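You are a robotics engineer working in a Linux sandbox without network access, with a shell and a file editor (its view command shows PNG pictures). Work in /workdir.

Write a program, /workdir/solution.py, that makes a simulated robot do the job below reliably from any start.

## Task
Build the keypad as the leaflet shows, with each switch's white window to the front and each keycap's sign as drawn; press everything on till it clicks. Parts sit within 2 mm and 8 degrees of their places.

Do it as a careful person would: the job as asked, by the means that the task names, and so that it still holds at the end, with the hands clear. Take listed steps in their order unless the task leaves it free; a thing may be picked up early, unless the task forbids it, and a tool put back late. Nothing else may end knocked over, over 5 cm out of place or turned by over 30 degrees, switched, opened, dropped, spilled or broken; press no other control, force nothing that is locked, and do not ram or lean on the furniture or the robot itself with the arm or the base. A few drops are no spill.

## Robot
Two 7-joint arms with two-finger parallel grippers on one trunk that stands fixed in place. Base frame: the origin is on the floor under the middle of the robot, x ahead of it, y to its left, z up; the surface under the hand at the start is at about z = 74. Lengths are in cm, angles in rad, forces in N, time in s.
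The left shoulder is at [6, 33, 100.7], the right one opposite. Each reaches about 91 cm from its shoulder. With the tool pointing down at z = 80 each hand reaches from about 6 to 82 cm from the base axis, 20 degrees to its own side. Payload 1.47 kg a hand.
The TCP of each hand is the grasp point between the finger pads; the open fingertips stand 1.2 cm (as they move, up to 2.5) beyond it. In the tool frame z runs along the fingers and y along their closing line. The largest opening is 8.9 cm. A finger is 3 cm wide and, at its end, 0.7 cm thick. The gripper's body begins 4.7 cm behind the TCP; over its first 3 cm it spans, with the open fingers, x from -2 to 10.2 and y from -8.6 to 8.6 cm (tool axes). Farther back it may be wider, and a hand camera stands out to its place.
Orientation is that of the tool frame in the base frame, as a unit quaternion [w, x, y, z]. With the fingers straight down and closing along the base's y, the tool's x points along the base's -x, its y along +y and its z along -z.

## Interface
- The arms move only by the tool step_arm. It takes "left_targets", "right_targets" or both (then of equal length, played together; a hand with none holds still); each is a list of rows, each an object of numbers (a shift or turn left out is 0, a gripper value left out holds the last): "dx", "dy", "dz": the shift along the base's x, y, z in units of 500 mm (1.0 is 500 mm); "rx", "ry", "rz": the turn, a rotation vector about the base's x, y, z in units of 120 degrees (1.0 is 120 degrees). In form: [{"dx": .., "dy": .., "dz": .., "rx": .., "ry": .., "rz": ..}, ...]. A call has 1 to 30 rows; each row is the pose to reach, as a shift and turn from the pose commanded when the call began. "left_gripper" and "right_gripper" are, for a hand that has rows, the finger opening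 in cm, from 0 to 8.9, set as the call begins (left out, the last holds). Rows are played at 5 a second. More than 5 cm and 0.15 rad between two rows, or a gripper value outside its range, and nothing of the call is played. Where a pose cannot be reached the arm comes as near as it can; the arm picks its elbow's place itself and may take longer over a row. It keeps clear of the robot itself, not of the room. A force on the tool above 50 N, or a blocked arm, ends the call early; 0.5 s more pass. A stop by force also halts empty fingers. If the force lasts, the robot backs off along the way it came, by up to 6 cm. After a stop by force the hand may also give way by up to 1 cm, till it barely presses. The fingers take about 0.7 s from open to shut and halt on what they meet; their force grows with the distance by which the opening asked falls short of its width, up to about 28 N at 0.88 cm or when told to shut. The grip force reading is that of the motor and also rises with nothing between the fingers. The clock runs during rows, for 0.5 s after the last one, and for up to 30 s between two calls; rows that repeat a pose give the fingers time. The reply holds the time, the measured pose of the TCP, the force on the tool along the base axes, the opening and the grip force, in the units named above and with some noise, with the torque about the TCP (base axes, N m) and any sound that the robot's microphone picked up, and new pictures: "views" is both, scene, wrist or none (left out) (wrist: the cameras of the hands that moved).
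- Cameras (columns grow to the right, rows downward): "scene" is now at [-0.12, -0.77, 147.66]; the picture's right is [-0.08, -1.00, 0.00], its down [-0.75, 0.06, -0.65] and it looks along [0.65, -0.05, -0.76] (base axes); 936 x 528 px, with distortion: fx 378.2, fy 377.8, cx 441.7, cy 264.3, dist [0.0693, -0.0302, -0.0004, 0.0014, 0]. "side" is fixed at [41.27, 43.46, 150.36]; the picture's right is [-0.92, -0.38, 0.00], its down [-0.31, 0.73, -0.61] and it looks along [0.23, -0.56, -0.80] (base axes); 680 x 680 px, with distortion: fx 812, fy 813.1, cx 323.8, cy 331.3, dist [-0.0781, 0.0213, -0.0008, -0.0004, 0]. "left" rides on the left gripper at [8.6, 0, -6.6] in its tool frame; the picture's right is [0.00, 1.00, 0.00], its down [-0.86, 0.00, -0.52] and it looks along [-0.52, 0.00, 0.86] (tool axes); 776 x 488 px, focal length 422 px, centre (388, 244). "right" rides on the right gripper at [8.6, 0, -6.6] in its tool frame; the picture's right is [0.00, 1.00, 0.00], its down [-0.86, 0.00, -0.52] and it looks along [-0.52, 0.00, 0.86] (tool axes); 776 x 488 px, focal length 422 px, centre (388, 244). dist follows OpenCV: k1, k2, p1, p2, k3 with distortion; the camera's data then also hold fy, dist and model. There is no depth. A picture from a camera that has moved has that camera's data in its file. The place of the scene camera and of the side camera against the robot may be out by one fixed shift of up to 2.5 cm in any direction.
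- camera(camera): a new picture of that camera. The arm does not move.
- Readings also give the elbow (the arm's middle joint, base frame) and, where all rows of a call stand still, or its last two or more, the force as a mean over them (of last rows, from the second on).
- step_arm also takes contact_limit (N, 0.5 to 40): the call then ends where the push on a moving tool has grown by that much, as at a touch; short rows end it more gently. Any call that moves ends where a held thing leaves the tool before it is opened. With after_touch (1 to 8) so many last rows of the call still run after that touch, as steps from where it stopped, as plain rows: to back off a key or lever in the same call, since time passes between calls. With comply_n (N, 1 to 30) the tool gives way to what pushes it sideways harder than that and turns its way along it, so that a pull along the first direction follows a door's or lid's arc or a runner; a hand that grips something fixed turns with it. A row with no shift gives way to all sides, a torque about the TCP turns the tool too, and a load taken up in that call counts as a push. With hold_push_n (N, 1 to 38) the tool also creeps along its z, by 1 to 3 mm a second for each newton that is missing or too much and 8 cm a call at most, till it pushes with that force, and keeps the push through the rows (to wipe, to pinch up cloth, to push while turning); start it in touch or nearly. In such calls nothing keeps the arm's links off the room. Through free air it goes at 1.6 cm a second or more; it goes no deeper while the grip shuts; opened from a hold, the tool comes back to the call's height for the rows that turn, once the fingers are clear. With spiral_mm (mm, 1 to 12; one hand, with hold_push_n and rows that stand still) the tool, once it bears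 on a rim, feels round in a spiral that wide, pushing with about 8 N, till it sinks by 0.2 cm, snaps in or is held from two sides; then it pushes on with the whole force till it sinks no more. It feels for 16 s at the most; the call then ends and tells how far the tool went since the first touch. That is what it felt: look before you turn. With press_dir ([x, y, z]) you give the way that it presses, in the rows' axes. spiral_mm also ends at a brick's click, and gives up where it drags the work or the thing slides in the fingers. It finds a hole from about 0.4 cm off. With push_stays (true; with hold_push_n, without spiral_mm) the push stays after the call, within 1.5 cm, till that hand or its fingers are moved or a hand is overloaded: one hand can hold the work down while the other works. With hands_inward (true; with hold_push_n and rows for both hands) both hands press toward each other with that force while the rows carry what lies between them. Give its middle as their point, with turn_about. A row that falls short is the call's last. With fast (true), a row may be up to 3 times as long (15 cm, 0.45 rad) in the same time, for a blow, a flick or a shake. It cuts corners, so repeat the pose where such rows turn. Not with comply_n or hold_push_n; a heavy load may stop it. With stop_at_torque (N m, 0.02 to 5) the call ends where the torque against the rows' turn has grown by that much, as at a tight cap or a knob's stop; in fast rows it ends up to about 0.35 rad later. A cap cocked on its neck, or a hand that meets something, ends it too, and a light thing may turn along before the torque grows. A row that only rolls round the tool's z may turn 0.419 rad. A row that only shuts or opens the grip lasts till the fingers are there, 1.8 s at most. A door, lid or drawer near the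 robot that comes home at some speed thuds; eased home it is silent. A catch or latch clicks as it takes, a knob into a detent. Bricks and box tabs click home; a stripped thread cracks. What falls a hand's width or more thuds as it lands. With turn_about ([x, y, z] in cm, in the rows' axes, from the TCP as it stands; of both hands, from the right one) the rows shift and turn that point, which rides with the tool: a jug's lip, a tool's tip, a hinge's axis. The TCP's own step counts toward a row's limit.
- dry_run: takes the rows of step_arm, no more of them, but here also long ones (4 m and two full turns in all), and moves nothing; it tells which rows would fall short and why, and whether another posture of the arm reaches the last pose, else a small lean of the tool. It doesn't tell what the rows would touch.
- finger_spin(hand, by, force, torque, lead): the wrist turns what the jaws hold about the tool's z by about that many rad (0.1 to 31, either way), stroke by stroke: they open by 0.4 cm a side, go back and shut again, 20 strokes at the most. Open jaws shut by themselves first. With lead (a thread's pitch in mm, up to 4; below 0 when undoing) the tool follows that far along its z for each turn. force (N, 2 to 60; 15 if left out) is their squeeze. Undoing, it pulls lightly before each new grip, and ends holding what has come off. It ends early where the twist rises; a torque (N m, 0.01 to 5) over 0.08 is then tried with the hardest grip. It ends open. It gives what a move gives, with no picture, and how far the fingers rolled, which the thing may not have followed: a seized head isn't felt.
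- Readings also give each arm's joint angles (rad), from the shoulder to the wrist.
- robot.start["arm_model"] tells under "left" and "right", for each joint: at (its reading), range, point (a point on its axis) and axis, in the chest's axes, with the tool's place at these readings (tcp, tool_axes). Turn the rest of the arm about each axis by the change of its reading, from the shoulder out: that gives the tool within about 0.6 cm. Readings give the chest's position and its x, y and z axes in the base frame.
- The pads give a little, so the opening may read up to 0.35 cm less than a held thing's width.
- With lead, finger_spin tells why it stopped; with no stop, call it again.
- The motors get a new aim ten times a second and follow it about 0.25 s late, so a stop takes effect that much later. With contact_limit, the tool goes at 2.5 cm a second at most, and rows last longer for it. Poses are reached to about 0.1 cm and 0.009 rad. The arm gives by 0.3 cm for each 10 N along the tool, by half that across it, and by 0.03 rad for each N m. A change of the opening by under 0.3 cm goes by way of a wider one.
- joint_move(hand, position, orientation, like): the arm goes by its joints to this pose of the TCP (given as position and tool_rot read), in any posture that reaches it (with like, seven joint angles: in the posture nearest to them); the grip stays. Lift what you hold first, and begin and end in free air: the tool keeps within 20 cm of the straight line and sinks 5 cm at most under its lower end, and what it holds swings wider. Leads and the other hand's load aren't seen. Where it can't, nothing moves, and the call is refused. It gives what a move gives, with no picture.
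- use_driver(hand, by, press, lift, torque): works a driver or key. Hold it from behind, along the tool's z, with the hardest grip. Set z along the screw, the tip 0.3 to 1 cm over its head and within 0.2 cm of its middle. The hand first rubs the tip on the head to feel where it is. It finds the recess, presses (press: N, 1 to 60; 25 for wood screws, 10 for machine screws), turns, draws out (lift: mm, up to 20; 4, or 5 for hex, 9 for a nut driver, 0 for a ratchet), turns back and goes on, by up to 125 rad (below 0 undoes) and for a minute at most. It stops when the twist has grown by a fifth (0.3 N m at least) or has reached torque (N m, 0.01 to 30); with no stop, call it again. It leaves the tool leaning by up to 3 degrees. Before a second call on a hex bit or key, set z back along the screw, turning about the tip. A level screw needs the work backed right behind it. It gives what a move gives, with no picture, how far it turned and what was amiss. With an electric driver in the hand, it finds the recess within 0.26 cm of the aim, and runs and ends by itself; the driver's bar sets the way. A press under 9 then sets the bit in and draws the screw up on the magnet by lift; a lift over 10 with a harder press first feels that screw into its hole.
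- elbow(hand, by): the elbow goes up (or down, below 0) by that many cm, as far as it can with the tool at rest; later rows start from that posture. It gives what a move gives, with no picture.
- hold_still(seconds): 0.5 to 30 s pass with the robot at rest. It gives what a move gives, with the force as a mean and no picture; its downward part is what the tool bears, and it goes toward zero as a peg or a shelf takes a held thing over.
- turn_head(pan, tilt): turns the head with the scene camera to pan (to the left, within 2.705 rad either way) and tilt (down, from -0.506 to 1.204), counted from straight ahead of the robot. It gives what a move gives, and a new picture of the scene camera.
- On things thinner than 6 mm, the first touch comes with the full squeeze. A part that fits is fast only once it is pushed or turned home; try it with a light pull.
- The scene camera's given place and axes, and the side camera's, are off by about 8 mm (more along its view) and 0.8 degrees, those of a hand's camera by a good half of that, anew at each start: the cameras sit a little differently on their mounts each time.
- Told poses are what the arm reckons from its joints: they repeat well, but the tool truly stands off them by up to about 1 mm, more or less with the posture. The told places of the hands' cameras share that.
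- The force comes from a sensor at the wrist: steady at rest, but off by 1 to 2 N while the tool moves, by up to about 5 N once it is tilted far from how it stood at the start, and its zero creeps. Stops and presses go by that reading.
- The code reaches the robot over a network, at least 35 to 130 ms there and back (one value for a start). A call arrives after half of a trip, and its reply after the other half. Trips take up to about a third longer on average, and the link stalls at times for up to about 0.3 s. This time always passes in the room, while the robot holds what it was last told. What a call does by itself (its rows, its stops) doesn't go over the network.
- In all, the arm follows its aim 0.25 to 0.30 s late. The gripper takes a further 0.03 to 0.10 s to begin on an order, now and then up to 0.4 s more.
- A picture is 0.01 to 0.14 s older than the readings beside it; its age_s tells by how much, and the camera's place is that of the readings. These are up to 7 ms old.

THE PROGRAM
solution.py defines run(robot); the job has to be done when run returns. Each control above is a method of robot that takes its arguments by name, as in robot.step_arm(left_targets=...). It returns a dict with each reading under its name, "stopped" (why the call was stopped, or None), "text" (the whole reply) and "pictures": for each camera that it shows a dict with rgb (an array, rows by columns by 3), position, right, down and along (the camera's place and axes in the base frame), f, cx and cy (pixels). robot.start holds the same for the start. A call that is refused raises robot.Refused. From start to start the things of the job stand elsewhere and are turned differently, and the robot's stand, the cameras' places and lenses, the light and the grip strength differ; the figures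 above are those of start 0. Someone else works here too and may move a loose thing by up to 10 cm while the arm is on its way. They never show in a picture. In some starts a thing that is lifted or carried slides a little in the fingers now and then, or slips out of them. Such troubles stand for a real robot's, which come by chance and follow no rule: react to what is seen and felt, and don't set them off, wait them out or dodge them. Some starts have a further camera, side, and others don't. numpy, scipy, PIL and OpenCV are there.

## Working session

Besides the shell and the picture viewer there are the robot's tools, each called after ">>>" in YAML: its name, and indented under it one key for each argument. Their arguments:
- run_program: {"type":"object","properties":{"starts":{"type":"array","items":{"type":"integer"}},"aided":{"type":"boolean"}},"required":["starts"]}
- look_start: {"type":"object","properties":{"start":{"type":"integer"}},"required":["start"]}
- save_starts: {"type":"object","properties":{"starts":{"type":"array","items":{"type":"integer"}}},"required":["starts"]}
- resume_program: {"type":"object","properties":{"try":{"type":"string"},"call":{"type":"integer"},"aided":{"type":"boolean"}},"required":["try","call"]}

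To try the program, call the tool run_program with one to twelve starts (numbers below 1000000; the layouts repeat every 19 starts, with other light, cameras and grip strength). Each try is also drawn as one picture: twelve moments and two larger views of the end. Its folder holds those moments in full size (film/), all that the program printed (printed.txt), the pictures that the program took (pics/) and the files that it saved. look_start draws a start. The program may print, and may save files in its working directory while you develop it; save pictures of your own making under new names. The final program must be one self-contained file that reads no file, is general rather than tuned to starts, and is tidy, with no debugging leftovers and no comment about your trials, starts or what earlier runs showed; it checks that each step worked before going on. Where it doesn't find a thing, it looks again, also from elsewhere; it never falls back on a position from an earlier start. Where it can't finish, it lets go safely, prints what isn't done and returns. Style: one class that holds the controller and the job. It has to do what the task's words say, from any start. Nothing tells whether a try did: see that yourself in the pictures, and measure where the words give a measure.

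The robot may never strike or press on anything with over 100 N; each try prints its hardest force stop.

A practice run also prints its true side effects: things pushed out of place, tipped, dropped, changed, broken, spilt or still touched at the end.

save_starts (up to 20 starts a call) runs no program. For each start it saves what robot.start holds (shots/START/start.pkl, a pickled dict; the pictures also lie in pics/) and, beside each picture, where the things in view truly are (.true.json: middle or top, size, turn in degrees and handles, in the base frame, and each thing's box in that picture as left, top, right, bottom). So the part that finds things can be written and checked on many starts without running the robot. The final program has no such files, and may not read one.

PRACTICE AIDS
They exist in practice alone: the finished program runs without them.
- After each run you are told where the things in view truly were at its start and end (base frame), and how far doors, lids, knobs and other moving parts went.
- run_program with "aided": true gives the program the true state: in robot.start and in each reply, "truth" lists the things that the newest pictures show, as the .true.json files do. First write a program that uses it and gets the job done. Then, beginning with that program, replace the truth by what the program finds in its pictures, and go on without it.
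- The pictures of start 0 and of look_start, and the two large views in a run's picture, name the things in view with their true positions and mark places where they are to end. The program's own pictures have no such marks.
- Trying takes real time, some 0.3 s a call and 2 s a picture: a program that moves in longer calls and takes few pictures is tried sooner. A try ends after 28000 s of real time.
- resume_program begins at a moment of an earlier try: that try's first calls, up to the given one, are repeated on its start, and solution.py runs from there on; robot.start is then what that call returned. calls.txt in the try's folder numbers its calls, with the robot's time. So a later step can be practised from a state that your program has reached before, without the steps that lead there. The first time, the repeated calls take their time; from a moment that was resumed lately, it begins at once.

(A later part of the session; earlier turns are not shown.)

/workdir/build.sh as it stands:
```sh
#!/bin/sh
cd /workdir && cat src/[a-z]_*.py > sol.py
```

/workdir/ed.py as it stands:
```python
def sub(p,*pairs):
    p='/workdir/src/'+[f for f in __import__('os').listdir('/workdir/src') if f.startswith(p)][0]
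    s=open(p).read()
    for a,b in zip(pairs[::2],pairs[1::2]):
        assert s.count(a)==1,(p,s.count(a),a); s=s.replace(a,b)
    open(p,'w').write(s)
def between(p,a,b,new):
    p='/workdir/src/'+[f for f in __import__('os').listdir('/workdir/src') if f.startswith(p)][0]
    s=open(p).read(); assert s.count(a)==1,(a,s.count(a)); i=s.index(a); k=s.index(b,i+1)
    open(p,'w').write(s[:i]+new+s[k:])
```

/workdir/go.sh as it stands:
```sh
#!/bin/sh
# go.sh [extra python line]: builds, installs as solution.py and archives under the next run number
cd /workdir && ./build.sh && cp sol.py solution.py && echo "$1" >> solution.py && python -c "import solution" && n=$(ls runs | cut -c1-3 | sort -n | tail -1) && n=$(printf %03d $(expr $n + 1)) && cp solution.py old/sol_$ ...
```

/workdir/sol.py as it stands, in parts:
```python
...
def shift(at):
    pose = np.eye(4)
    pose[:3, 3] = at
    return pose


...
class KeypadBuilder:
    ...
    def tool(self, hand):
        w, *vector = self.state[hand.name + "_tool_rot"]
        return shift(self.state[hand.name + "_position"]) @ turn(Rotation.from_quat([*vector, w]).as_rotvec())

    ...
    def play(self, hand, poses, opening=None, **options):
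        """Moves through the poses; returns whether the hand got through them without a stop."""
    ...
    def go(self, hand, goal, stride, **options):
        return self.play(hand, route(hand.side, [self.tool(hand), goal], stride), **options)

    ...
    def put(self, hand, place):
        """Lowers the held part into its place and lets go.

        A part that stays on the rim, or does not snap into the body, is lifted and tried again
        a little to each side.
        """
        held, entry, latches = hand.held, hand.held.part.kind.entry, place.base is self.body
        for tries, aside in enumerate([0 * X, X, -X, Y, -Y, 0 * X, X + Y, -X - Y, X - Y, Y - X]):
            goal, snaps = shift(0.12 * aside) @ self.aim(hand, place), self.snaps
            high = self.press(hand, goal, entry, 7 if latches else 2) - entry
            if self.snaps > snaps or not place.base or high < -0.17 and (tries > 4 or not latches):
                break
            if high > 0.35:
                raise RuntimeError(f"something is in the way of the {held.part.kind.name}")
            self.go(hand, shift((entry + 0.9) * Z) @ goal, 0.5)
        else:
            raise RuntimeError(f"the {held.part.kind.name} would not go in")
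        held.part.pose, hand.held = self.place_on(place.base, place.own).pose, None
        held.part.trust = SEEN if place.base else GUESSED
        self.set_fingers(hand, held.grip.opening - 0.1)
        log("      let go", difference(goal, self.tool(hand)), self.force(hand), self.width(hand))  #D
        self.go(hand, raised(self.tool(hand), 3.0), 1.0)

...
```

```bash
cd /workdir && ls runs | tail -14 && grep -v "stops so far" runs/018_start45/log.txt | sed -n 1,400p | grep -n -B25 -A40 "TROUBLE" | head -220
```

```text
017_start41
017_start43
018_start27
018_start28
018_start31
018_start32
018_start33
018_start34
018_start39
018_start40
018_start42
018_start44
018_start45
018_start54
24-  28   35.7    noticed knob 0.81 1 [45.12 -3.93 74.01 0.001 -0.000 -0.000]
25-  28   35.7 ==== seat 0 cpu 25.70
26-  28   35.7 plan switch left cost 1.31 from [61.76 15.36 75.72] 0.03 to [59.89 1.85 76.41] 0.00 leans 0.03 0.00 own 0.81
27-  31   60.5    follow tray [-0.08 0.06 0.09 -0.000 0.000 0.000] 0.73
28-  31   60.5    seen 0.84 [0.00 -0.01 -0.00 -0.001 -0.001 -0.003]
29-  33   63.1       settle [-0.04 -0.04 -0.01 0.001 0.003 0.002]
30-  34   64.4    gripped 1.36 [2.00 0.50 1.00] [0.01 -0.07 0.01 0.001 0.003 0.002]
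31-  38   70.8    in hand 0.82 [0.04 -0.00 0.04 0.015 0.003 -0.003] w 1.36
32-  38   70.8    follow body [0.08 -0.04 0.03 -0.000 0.000 -0.001] 0.83
33-  39   71.9       press [0.01 0.05 0.85 -0.000 -0.004 -0.004] [0.30 0.00 -0.20] 
34-  40   72.7       press [0.01 -0.07 0.67 -0.000 -0.004 -0.004] [0.20 0.20 0.10] 
35-  41   73.6       press [0.01 -0.00 0.42 -0.000 0.004 -0.004] [0.40 -0.30 0.20] 
36-  42   74.4       press [0.01 0.02 0.21 -0.000 0.004 -0.004] [-0.40 -0.20 0.20] 
37-  43   75.4       press [0.04 -0.02 0.11 -0.002 -0.002 0.002] [0.10 0.10 2.90] 
38-  44   76.2       NOTE heard: snap
39-  44   76.2       press [0.01 0.03 -0.00 -0.000 -0.002 -0.000] [0.30 -0.50 4.50] CLICK
40-  45   77.1       eased [0.01 0.03 -0.00 -0.002 -0.002 -0.000] [1.80 -1.80 2.60] [-0.03 -0.00 -0.14]
41-  46   78.2       let go [-0.06 0.08 -0.17 -0.002 -0.000 -0.000] [-0.40 0.50 1.30] 2.24
42-  47   79.5 ==== seat 1 cpu 26.57
43-  47   79.5 plan switch left cost 1.43 from [61.69 18.61 75.80] 0.02 to [59.98 -0.28 76.44] 0.00 leans 0.02 0.00 own 0.87
44-  49   83.1    follow tray [-0.02 -0.01 -0.04 -0.000 0.000 -0.001] 0.78
45-  49   83.1    seen 0.84 [0.01 0.00 -0.00 -0.001 -0.001 -0.010]
46-  51   85.8       settle [-0.04 0.01 -0.01 0.006 -0.001 -0.004]
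47-  52   86.9    gripped 1.40 [1.90 0.40 0.80] [0.02 -0.00 0.05 0.006 -0.004 -0.004]
48-  54   90.0       NOTE stopped in row 7 (left hand): the held thing left the tool; the commanded pose is now the measured one
49:  54   90.0 TROUBLE the part slipped out of the fingers
50-  58   97.0    follow body [-0.08 0.02 -0.01 0.000 0.000 0.001] 0.90
51-  58   97.0    follow tray [0.03 -0.04 -0.03 0.000 0.001 0.007] 0.72
52-  58   97.0    follow tray [-0.03 0.04 -0.01 0.000 -0.000 -0.001] 0.99
53-  61  102.7    follow body [0.05 0.00 0.00 0.000 0.000 -0.001] 0.83
54-  61  102.7    follow tray [0.08 0.01 -0.02 -0.000 0.000 -0.005] 0.81
55-  61  102.7    follow tray [0.05 -0.03 -0.00 -0.000 -0.000 0.001] 0.88
56-  61  102.7    noticed switch 0.81 0 [57.24 9.67 76.48 0.069 -0.76 0.17]
57-  63  108.2    follow body [0.03 -0.05 -0.01 0.000 0.000 -0.001] 0.91
58-  63  108.2    follow tray [0.03 -0.05 0.00 -0.000 0.001 -0.000] 0.84
59-  63  108.2    follow tray [0.05 -0.04 -0.02 0.000 0.000 -0.002] 0.90
60-  65  112.5    follow tray [-0.13 0.06 0.06 -0.001 0.000 0.001] 0.83
61-  65  112.5    follow tray [-0.07 0.13 0.01 0.000 -0.000 0.001] 0.94
62-  67  116.7    follow body [-0.13 -0.07 -0.01 0.001 -0.000 0.001] 0.83
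63-  67  116.7    follow tray [-0.00 -0.11 -0.00 0.001 0.000 -0.000] 0.86
64-  67  116.7    examined switch 0.77 3 [57.08 9.60 76.72] was [57.16 9.65 76.56] tilt 42.21
65-  67  116.7 plan switch left cost 1.44 from [61.66 12.06 75.77] 0.03 to [59.85 -0.38 76.41] 0.00 leans 0.03 0.00 own 0.87
66-  69  133.5    follow tray [0.01 0.12 -0.01 -0.001 0.000 -0.001] 0.74
67-  69  133.5    seen 0.86 [0.01 0.01 -0.00 -0.001 -0.001 -0.002]
68-  71  136.2       settle [0.01 -0.02 0.03 0.005 0.001 -0.000]
69-  72  137.3    gripped 1.40 [1.10 0.00 0.50] [0.02 -0.01 0.04 0.004 0.000 -0.000]
70-  76  142.1    in hand 0.86 [0.03 0.00 0.03 -0.000 0.007 -0.001] w 1.40
71-  76  142.1    follow body [0.03 0.16 0.06 -0.000 -0.000 0.001] 0.86
72-  77  143.1       press [0.04 -0.03 1.00 0.000 0.000 -0.001] [0.00 0.50 -0.40] 
73-  78  144.0       press [0.03 -0.03 0.65 0.000 0.000 -0.001] [-0.20 0.50 -0.30] 
74-  79  144.9       press [0.02 -0.03 0.45 0.000 0.000 -0.001] [0.40 0.20 -0.10] 
75-  80  145.7       press [0.04 -0.04 0.28 0.000 0.000 -0.001] [0.40 -0.30 -0.20] 
76-  81  146.6       press [0.03 -0.00 0.07 0.000 -0.002 -0.001] [2.20 0.70 1.30] 
77-  82  147.4       NOTE heard: snap
78-  82  147.4       press [0.05 -0.01 -0.04 -0.001 -0.001 -0.001] [0.50 0.40 3.90] CLICK
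79-  83  148.3       eased [0.05 -0.01 -0.04 -0.001 -0.001 -0.001] [3.10 0.30 1.70] [0.09 0.05 -0.14]
80-  84  149.3       let go [-0.07 -0.02 -0.18 -0.001 -0.001 -0.001] [0.30 0.10 0.10] 2.28
81-  85  150.6 ==== seat 2 cpu 45.29
82-  85  150.6 plan switch left cost 1.44 from [55.66 15.40 75.77] 0.04 to [59.88 -2.32 76.47] 0.00 leans 0.04 0.00 own 0.87
83-  87  152.7    follow tray [0.01 -0.01 -0.00 -0.001 0.000 -0.000] 0.73
84-  87  152.7    seen 0.86 [0.01 -0.00 -0.00 -0.001 0.000 -0.009]
85-  89  155.4       settle [-0.03 -0.04 -0.07 0.000 0.004 -0.006]
86-  90  156.5    gripped 1.40 [1.90 0.10 1.20] [0.01 -0.04 0.10 0.000 0.002 -0.003]
87-  94  161.5    in hand 0.67 [0.05 0.00 0.06 0.017 -0.004 -0.001] w 1.40
88-  94  161.5    follow body [-0.01 0.00 -0.02 0.000 -0.000 0.001] 0.81
89-  95  162.8       press [-0.05 -0.03 0.85 0.005 -0.000 -0.002] [0.10 0.60 0.20] 
--
127- 136  207.3       press [0.02 -0.02 0.18 -0.002 0.005 -0.003] [0.10 -0.70 -0.10] 
128- 137  208.2       press [0.03 -0.01 0.06 -0.002 0.003 -0.003] [-0.10 -0.20 1.50] 
129- 138  209.2       NOTE heard: snap
130- 138  209.2       press [0.01 -0.06 -0.05 0.004 -0.003 -0.001] [0.20 -1.30 4.10] CLICK
131- 139  210.1       eased [0.00 -0.07 -0.05 0.004 -0.003 0.001] [2.50 -0.60 1.60] [0.01 0.04 -0.14]
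132- 140  211.2       let go [-0.13 -0.06 -0.18 0.004 -0.003 -0.001] [0.60 0.10 0.40] 2.24
133- 141  212.4 ==== seat 5 cpu 47.90
134- 141  212.4 plan switch right cost 3.75 from [55.68 18.63 75.74] 0.03 to [55.97 -0.24 76.45] 0.00 leans 15.01 15.00 own 1.64
135- 144  220.1    follow tray [0.09 -0.09 -0.01 0.000 0.001 0.004] 0.65
136- 144  220.1    seen 0.85 [0.03 -0.01 0.01 -0.001 0.000 -0.008]
137- 146  222.8       settle [0.01 -0.02 -0.00 0.000 0.001 0.000]
138- 147  223.9    gripped 1.40 [0.10 -0.10 -0.10] [0.00 0.02 -0.05 0.000 0.001 0.000]
139- 152  236.0    in hand 0.80 [-0.00 0.02 -0.02 0.003 0.006 0.000] w 1.40
140- 152  236.0    follow body [-0.06 0.08 -0.01 -0.000 0.002 0.002] 0.85
141- 153  237.4       press [0.02 0.03 0.89 -0.006 -0.002 0.007] [0.10 -0.30 -0.10] 
142- 154  238.3       press [0.03 0.03 0.69 0.003 -0.003 -0.004] [0.10 -0.10 -0.30] 
143- 155  239.1       press [0.01 0.02 0.37 0.004 -0.002 -0.003] [-0.20 0.00 0.20] 
144- 156  240.0       press [0.00 0.05 0.27 -0.006 -0.002 0.007] [-1.60 -0.40 2.30] 
145- 157  240.9       press [-0.10 -0.03 0.02 -0.003 -0.002 0.007] [0.00 0.40 2.00] 
146- 158  241.7       press [-0.14 -0.02 -0.07 -0.005 -0.003 0.006] [0.50 0.30 4.00] 
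147- 159  242.6       press [-0.15 -0.03 -0.07 -0.003 -0.004 0.005] [-0.80 0.90 8.30] 
148- 160  243.5       eased [-0.16 -0.05 -0.07 -0.003 -0.002 0.007] [0.10 0.40 2.50] [-0.11 -0.04 -0.41]
149- 161  244.8       NOTE heard: snap
150- 163  246.0    in hand 0.61 [0.00 0.00 -0.00 -0.028 -0.049 0.002] w 1.40
151- 163  246.0    follow body [0.76 -1.15 -0.02 0.000 0.000 0.040] 0.12
152: 163  246.0 TROUBLE the place for the switch is not where it was
153- 164  248.2       NOTE heard: pop
154- 167  257.4    follow body [-0.25 0.18 0.00 0.000 0.000 0.010] 0.86
155- 167  257.4    follow tray [-0.09 0.06 -0.04 0.000 0.000 -0.000] 0.71
156- 167  257.4    follow tray [-0.04 -0.07 -0.01 0.000 -0.000 -0.000] 0.98
157- 169  259.9    follow tray [-0.03 -0.02 0.02 0.001 0.000 0.001] 0.71
158- 172  264.9    in hand 0.89 [-0.01 0.01 0.00 -0.027 -0.022 0.003] w 1.40
159- 172  264.9    follow tray [0.05 -0.01 0.03 0.000 0.000 -0.001] 0.81
160- 173  266.2       press [-0.01 0.04 0.92 0.000 -0.002 0.005] [0.10 0.00 0.00] 
161- 174  267.1       press [-0.00 0.02 0.69 0.000 -0.002 0.005] [0.00 -0.20 -0.10] 
162- 175  267.9       press [-0.00 -0.09 0.38 0.001 -0.003 -0.005] [0.30 -0.20 0.00] 
163- 176  268.8       press [0.02 0.01 0.31 0.001 -0.003 -0.005] [0.50 -0.40 1.20] 
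164- 177  269.7       press [0.01 0.00 0.00 0.001 -0.001 -0.005] [0.10 -0.10 0.60] 
165- 178  270.5       press [0.05 0.01 -0.01 -0.002 0.002 0.003] [-3.20 -2.00 4.60] 
166- 179  271.4       eased [0.06 0.01 -0.01 -0.002 -0.000 0.003] [-2.00 -1.70 4.50] [0.04 -0.01 0.06]
167- 180  272.9       let go [0.07 -0.02 -0.01 -0.001 -0.000 0.001] [0.00 -0.70 0.40] 2.28
168- 181  274.1 plan switch right cost 1.52 from [61.74 8.94 75.73] 0.00 to [55.63 -0.03 76.44] 0.00 leans 0.00 0.00 own 0.87
169- 184  281.0    follow tray [-0.08 0.08 0.01 -0.001 0.001 0.001] 0.75
170- 184  281.0    seen 0.88 [0.02 0.02 -0.00 -0.000 -0.000 -0.003]
171- 186  283.9       settle [-0.03 0.02 0.04 0.000 0.002 -0.003]
172- 187  285.3    gripped 1.40 [-0.60 -2.60 0.10] [-0.01 -0.07 0.02 -0.002 0.002 -0.001]
173- 191  291.6    in hand 0.85 [-0.01 0.01 0.01 -0.004 0.007 0.002] w 1.40
174- 191  291.6    follow body [-0.03 0.01 -0.02 0.000 0.001 0.002] 0.85
175- 192  292.9       press [-0.07 -0.02 0.83 0.004 -0.002 0.001] [0.10 -0.30 0.00] 
176- 193  293.8       press [-0.09 -0.04 0.65 0.004 -0.002 0.001] [0.00 -0.20 -0.20] 
177- 194  294.7       press [0.03 -0.02 0.44 0.004 -0.002 0.001] [0.20 -0.30 0.00] 
178- 195  295.5       press [0.04 -0.06 0.12 0.004 -0.002 0.001] [-0.10 -0.90 0.00] 
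179- 196  296.6       press [0.07 -0.03 0.08 -0.005 -0.002 0.001] [-0.90 -1.30 2.80] 
180- 197  297.4       NOTE heard: snap
181- 197  297.4       press [0.02 -0.09 -0.04 0.001 -0.004 0.001] [1.50 0.10 3.50] CLICK
182- 198  298.3       eased [0.03 -0.08 -0.03 -0.003 -0.003 0.002] [0.60 -0.60 2.60] [-0.06 -0.05 -0.13]
183- 199  299.4       let go [-0.06 -0.05 -0.23 -0.003 0.005 0.001] [-0.20 0.00 0.00] 2.28
184- 200  300.6 ==== seat 6 cpu 53.49
185- 200  300.6 plan switch right cost 5.87 from [55.61 8.99 75.73] 0.01 to [55.65 15.39 75.74] 0.00 leans 0.01 0.00 own 1.31
186- 202  305.7    follow tray [0.07 -0.08 -0.02 0.000 0.000 -0.003] 0.79
187- 202  305.7    seen 0.82 [0.04 -0.02 0.00 -0.000 0.001 -0.013]
188- 202  305.7    replan [0.09 -0.08 -0.02 -0.000 0.001 -0.016] -0.66
189- 202  305.7 plan switch right cost 6.26 from [55.71 8.91 75.71] 0.02 to [55.72 15.32 75.72] 0.00 leans 0.02 0.00 own 1.70
190- 204  308.6    follow tray [-0.01 0.00 0.00 0.001 0.000 -0.001] 0.87
191- 204  308.6    seen 0.83 [0.01 -0.01 -0.00 0.001 -0.000 -0.003]
192- 206  311.3       settle [-0.09 0.01 -0.08 -0.002 0.002 0.000]
193- 207  312.1       settle [-0.00 -0.03 0.01 -0.002 0.002 0.000]
194- 208  313.2    gripped 1.40 [0.00 0.00 0.20] [-0.02 -0.03 -0.00 -0.000 -0.006 0.000]
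195- 209  314.9       NOTE stopped in row 3 (right hand): the held thing left the tool; the commanded pose is now the measured one
196: 209  314.9 TROUBLE the part slipped out of the fingers
197- 212  317.8    follow body [0.03 -0.01 -0.02 0.000 0.000 -0.002] 0.86
198- 212  317.8    follow tray [-0.06 0.00 -0.00 0.000 -0.000 -0.000] 0.79
199- 212  317.8    follow tray [-0.02 -0.01 -0.01 -0.000 0.000 0.000] 0.98
200- 215  323.6    follow body [0.02 0.02 0.06 -0.000 -0.000 -0.001] 0.83
201- 215  323.6    follow tray [0.06 0.02 0.04 -0.000 -0.000 0.001] 0.87
202- 215  323.6    noticed switch 0.54 0 [55.65 8.86 76.50 1.63 -1.02 -0.82]
203- 217  331.4    follow body [0.06 -0.02 -0.02 0.000 0.000 0.000] 0.76
204- 217  331.4    follow tray [0.06 0.01 -0.04 -0.000 -0.000 -0.004] 0.67
205- 217  331.4    follow tray [0.14 0.00 -0.00 0.000 0.000 -0.003] 0.91
206- 219  335.7    follow tray [-0.09 -0.00 0.04 0.000 0.000 0.005] 0.73
207- 219  335.7    follow tray [-0.06 0.09 0.01 0.000 -0.000 0.005] 0.92
208- 221  339.8    follow body [-0.12 -0.09 0.00 0.001 -0.000 0.000] 0.78
209- 221  339.8    follow tray [-0.01 -0.09 0.02 0.000 -0.000 -0.002] 0.64
210- 221  339.8    examined switch 0.67 3 [55.59 8.95 76.43] was [55.55 8.82 76.47] tilt 113.42
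211- 221  339.8 plan switch left cost 14.01 from [57.07 9.56 76.63] 42.34 to [50.91 6.00 75.47] 74.36 leans 17.66 14.36 own 1.00
212- 224  365.6    follow tray [0.10 0.09 -0.06 -0.000 -0.000 -0.002] 0.64
213- 224  365.6    seen 0.75 [-0.01 0.03 -0.01 -0.000 -0.001 -0.050]
214- 224  365.6    replan [0.08 0.12 -0.07 -0.000 -0.001 -0.051] -0.51
215- 224  365.6 plan switch left cost 14.32 from [57.14 9.68 76.56] 42.41 to [50.91 6.30 75.47] 74.36 leans 17.59 14.36 own 1.76
216- 226  371.0    follow tray [-0.01 0.02 0.03 -0.000 -0.000 0.000] 0.74
217- 226  371.0    seen 0.75 [0.00 0.01 -0.01 -0.000 -0.001 -0.004]
218- 228  373.6       settle [0.03 0.02 -0.02 -0.008 0.004 0.001]
219- 229  374.6    gripped 1.56 [0.10 0.60 0.30] [0.02 0.02 -0.02 -0.008 0.004 0.001]
220- 233  379.4    in hand 0.92 [-0.05 -0.01 -0.02 0.007 -0.10 -0.002] w 1.56
221- 235  380.5    in hand 0.96 [-0.02 -0.00 0.01 0.004 -0.026 -0.001] w 1.56
222- 236  381.7       press [0.07 0.07 0.84 -0.004 -0.001 0.007] [0.30 0.30 -0.20] 
223- 237  382.7       press [0.09 -0.03 0.63 -0.004 -0.001 0.001] [0.70 0.20 -0.10] 
224- 238  383.5       press [0.05 0.01 0.39 -0.003 -0.002 -0.001] [0.40 0.20 0.10] 
225- 239  384.4       press [0.05 -0.01 0.21 0.007 -0.001 -0.003] [0.50 0.30 -0.10] 
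226- 240  385.2       press [0.01 0.01 0.12 0.005 -0.001 -0.003] [-0.90 1.00 3.70] 
227- 241  386.1       eased [0.03 -0.00 0.12 0.005 -0.003 -0.001] [-0.60 0.90 3.70] [0.00 0.00 0.00]
228- 242  387.2       let go [0.03 0.01 -0.09 0.005 -0.003 -0.001] [0.70 0.00 0.10] 2.24
229- 247  393.6    follow tray [0.01 -0.02 -0.01 -0.000 -0.000 -0.000] 0.99
230- 249  397.3    follow body [-0.00 0.03 0.04 0.000 -0.001 -0.000] 0.82
231- 249  397.3    examined switch 0.82 3 [50.81 6.34 75.60] was [50.80 6.30 75.50] tilt 74.38
232- 249  397.3 plan switch left cost 9.63 from [50.92 6.34 75.57] 74.38 to [61.75 8.98 75.74] 0.00 leans 69.38 5.00 own 1.24
233- 251  418.8    seen 0.85 [-0.15 -0.11 -0.02 0.001 -0.001 -0.013]
234- 253  421.2       settle [-0.05 -0.05 -0.00 -0.002 -0.007 0.004]
235- 254  422.3    gripped 1.36 [1.50 -2.40 1.60] [0.06 -0.05 0.01 -0.002 -0.007 0.004]
236- 258  428.6    in hand 0.62 [-0.01 0.01 0.02 -0.005 0.028 0.001] w 1.36
```

```bash
cd /workdir && cat src/z_dev.py; cat t_press.py
```

```text
# ---------------------------------------------------------------- development only
import pickle as _pickle, time as _time, io as _io, gzip as _gzip
DEV = Record(calls=0, t=0.0, file="log.txt", resume=None, seats=None, save=True, drops=(), only=None, seat=0, flip=0)
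_SHARED = {**{"kind%d" % k: kind for k, kind in enumerate(KINDS)}, "body": BODY, "tray": TRAY, "holder": HOLDER}


def log(*items):
    def text(item):
        if isinstance(item, np.ndarray):
            return "[" + " ".join("%.3f" % x if abs(x) < 0.1 and k > 2 else "%.2f" % x for k, x in enumerate(item.ravel())) + "]"
        return "%.2f" % item if isinstance(item, (float, np.floating)) else str(item)
    with open(DEV.file, "a") as file:
        print("%4d %6.1f" % (DEV.calls, DEV.t), *map(text, items), file=file)


class _Saver(_pickle.Pickler):
    def persistent_id(self, thing):
        return next((name for name, other in _SHARED.items() if other is thing), None)


class _Loader(_pickle.Unpickler):
    def persistent_load(self, name):
        return _SHARED[name]


def checkpoint(job, seat):
    if seat.part:
        return
    done = DEV.seat = next(k for k, other in enumerate(job.seats) if other is seat)
    log("==== seat", done, "cpu", _time.process_time())
    if DEV.save:
        with _gzip.open("state%02d.pkl" % done, "wb", 1) as file:
            state = {k: v for k, v in job.state.items() if k != "pictures"}
            _Saver(file).dump((DEV.calls, {**vars(job), "robot": None, "state": state}))
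    if DEV.seats is not None and done >= DEV.seats:
        raise SystemError("stop")


class Recorder:
    def __init__(self, robot):
        self.robot, self.start, self.Refused = robot, robot.start, robot.Refused
        self.keep("start", {}, robot.start)

    def keep(self, control, arguments, reply):
        light = {**reply, "pictures": {name: {k: v for k, v in picture.items() if k != "rgb"}
                                       for name, picture in (reply.get("pictures") or {}).items()}}
        with open("rec.pkl", "ab") as file:
            _pickle.dump((DEV.calls, control, arguments, light), file)

    def __getattr__(self, control):
        def call(**arguments):
            DEV.calls += 1
            reply = getattr(self.robot, control)(**arguments)
            DEV.t = reply.get("t", DEV.t)
            self.keep(control, arguments, reply)
            for text in reply["text"].splitlines() if control != "camera" or "heard" in reply["text"] else ():
                if not text.startswith(("t:", "left_", "right_", "chest", "head pan", "left joints", "right joints")):
                    log("      NOTE", text[:170])
            return reply
        return call


_play, _rng = KeypadBuilder.play, np.random.default_rng()


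def _dropping(self, hand, poses, opening=None, **options):
    if hand.held and DEV.seat in DEV.drops and len(poses) > 3 and length(origin(poses[-1]) - origin(poses[0])) > 4:
        DEV.drops = [k for k in DEV.drops if k != DEV.seat]
        cut = int(_rng.integers(1, len(poses)))
        _play(self, hand, poses[:cut])
        if hand.held.part.kind is KNOBS and DEV.flip:
            tool = shift(2.5 * Z) @ self.tool(hand)
            inward = unit((SHOULDER * [1, hand.side, 1] - origin(tool)) * [1, 1, 0])
            poses, cut = [nudged(tool, np.r_[0, 0, 0, np.cross(inward, Z) * -DEV.flip * DEG])], 0
            self.go(hand, tool, 1.0)
            self.go(hand, poses[0], 1.0)
        log("FORCED DROP", hand.held.part.kind.name, origin(self.tool(hand) @ hand.held.pose))
        held, hand.held = hand.held, None
        _play(self, hand, poses[cut:cut + 1], self.width(hand) + 1.2)
        hand.held = held
        return _play(self, hand, [self.tool(hand)] * 2, 0)
    return _play(self, hand, poses, opening, **options)


KeypadBuilder.play = _dropping


def restored(robot, path):
    job = KeypadBuilder.__new__(KeypadBuilder)
    with _gzip.open(path) as file:
        DEV.calls, job.__dict__ = _Loader(file).load()
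    job.robot, job.state = robot, {**job.state, **robot.start}
    for seat in job.seats:
        vars(seat).setdefault('askew', False)
        if not hasattr(seat, "part"):
            near = [part for part in job.parts if part.kind is seat.kind and part.seated and job.misfit(seat, part.pose)[0] < 0.3]
            seat.part = near[0] if near else None
    return job


def run(robot):
    robot = Recorder(robot)
    if robot.start["t"] > 0:
        job, DEV.drops, DEV.seats = restored(robot, DEV.resume), (), DEV.until
    else:
        job = KeypadBuilder(robot)
    try:
        job.build()
    except SystemError:
        pass
    log("==== end", sum(bool(seat.part) for seat in job.seats), "cpu", _time.process_time())
import re,glob,numpy as np,sys
np.set_printoptions(precision=2,suppress=True,linewidth=170)
P=[]
for run in sorted(sum([glob.glob('runs/%s_*'%r) for r in sys.argv[1:]],[])):
    kind=None; cur=None; body=False
    for l in open(run+'/log.txt'):
        m=re.search(r'plan (\w+)( keycap)? (\w+)',l)
        if m: kind='cap' if m[2] else m[1]; hand=m[3]; body=False
        if 'follow' in l: body='follow body' in l
        if 'seat shows' in l: kind='thumb'
        m=re.search(r'press \[(.*?)\] \[(.*?)\] ?(CLICK)?',l)
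        if m:
            if cur is None: cur=dict(run=run[5:],n=int(l[:4]),kind=kind,hand=hand,body=body,e=[],f=[],click=False)
            cur['e'].append(np.array(m[1].split(),float)); cur['f'].append(np.array(m[2].split(),float)); cur['click']|=bool(m[3])
        elif 'eased' in l and cur: P.append(cur); cur=None
P=[p for p in P if p['body']]
A=np.array([(p['e'][k][[0,1,3,4,5]],p['e'][k+1][[0,1,3,4,5]]) for p in P for k in range(len(p['e'])-1) if np.linalg.norm(p['f'][k+1])<1 and p['e'][k][2]>.45])
print(len(A),'sd',A[:,0].std(0)*10,A[:,1].std(0)*10,'slope',[round(np.polyfit(A[:,0,i],A[:,1,i],1)[0],2) for i in range(5)])
for k in range(4): print('step',k,np.array([p['e'][k] for p in P if len(p['e'])>k]).std(0)*10)
for kind in ('switch','screen','cap','knob','thumb'):
    Q=[p for p in P if p['kind']==kind]
    if not Q: continue
    C=[p for p in Q if p['click']]
    print(kind,len(Q),'clicked',len(C))
    if C:
        print('  end above',np.percentile([p['e'][-1][2] for p in C],[0,5,50,95,100]),'force',np.percentile([p['f'][-1][2] for p in C],[0,5,50,95,100]))
        first=[next((k for k,f in enumerate(p['f']) if f[2]>1.2),len(p['f'])-1) for p in C]
        print('  touch above',np.percentile([p['e'][k][2] for p,k in zip(C,first)],[0,5,50,95,100]),'lateral',np.percentile([np.linalg.norm(p['e'][k][:2]) for p,k in zip(C,first)],[5,50,80,95,100]))
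    for p in Q:
        if not p['click']: print('  NO',p['run'],p['n'],p['hand'],p['e'][-1],p['f'][-1])
```

```bash
cd /workdir && cp -r src old/src_ctx10a && python - <<'EOF'
from ed import *
sub('f','''            self.go(hand, shift((entry + 0.9) * Z) @ goal, 0.5)
        else:
''','''            self.play(hand, [shift(0.2 * Z) @ self.tool(hand)])
            if self.snaps > snaps:
                break
            self.go(hand, shift((entry + 0.9) * Z) @ goal, 0.5)
        else:
''','''        A part that stays on the rim, or does not snap into the body, is lifted and tried again
        a little to each side.
''','''        A part that stays on the rim, or does not snap into the body even as the hand begins to
        rise, is lifted and tried again a little to each side.
''')
EOF
grep -n "gone" runs/01[78]*/log.txt | head -20; grep -h "follow" runs/01[78]*/log.txt | awk '{gsub(/\[/,"");gsub(/\]/,""); if ($5*$5+$6*$6>1) print}' | head -20; ./go.sh 'TIME_LIMIT=1500'
```

```text
 163  246.0    follow body 0.76 -1.15 -0.02 0.000 0.000 0.040 0.12
next run 019
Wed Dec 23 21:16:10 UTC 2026
```

```bash
cd /workdir; grep -c "gone" runs/*/log.txt | grep -v ":0"; for f in runs/*/log.txt; do grep "follow" $f | awk -v f=$f '{gsub(/\[/,"");gsub(/\]/,""); if ($5*$5+$6*$6>2 && $NF>0.45) print f, $0}'; done | head -30
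```

```text
runs/009_start0/log.txt:6
runs/010_start0/log.txt:1
runs/011_start11/log.txt:1
runs/013_start1/log.txt:2
runs/013_start6/log.txt:58
runs/013_start8/log.txt:3
runs/016_start16/log.txt:1
runs/016_start18/log.txt  186  317.6    follow body -1.98 1.57 -0.02 -0.000 0.000 0.15 0.68
runs/016_start18/log.txt  334  466.1    follow body -1.34 0.58 -0.03 -0.001 0.001 0.014 0.76
runs/016_start18/log.txt  414  539.7    follow body -2.61 0.06 0.03 -0.001 0.000 0.089 0.70
```

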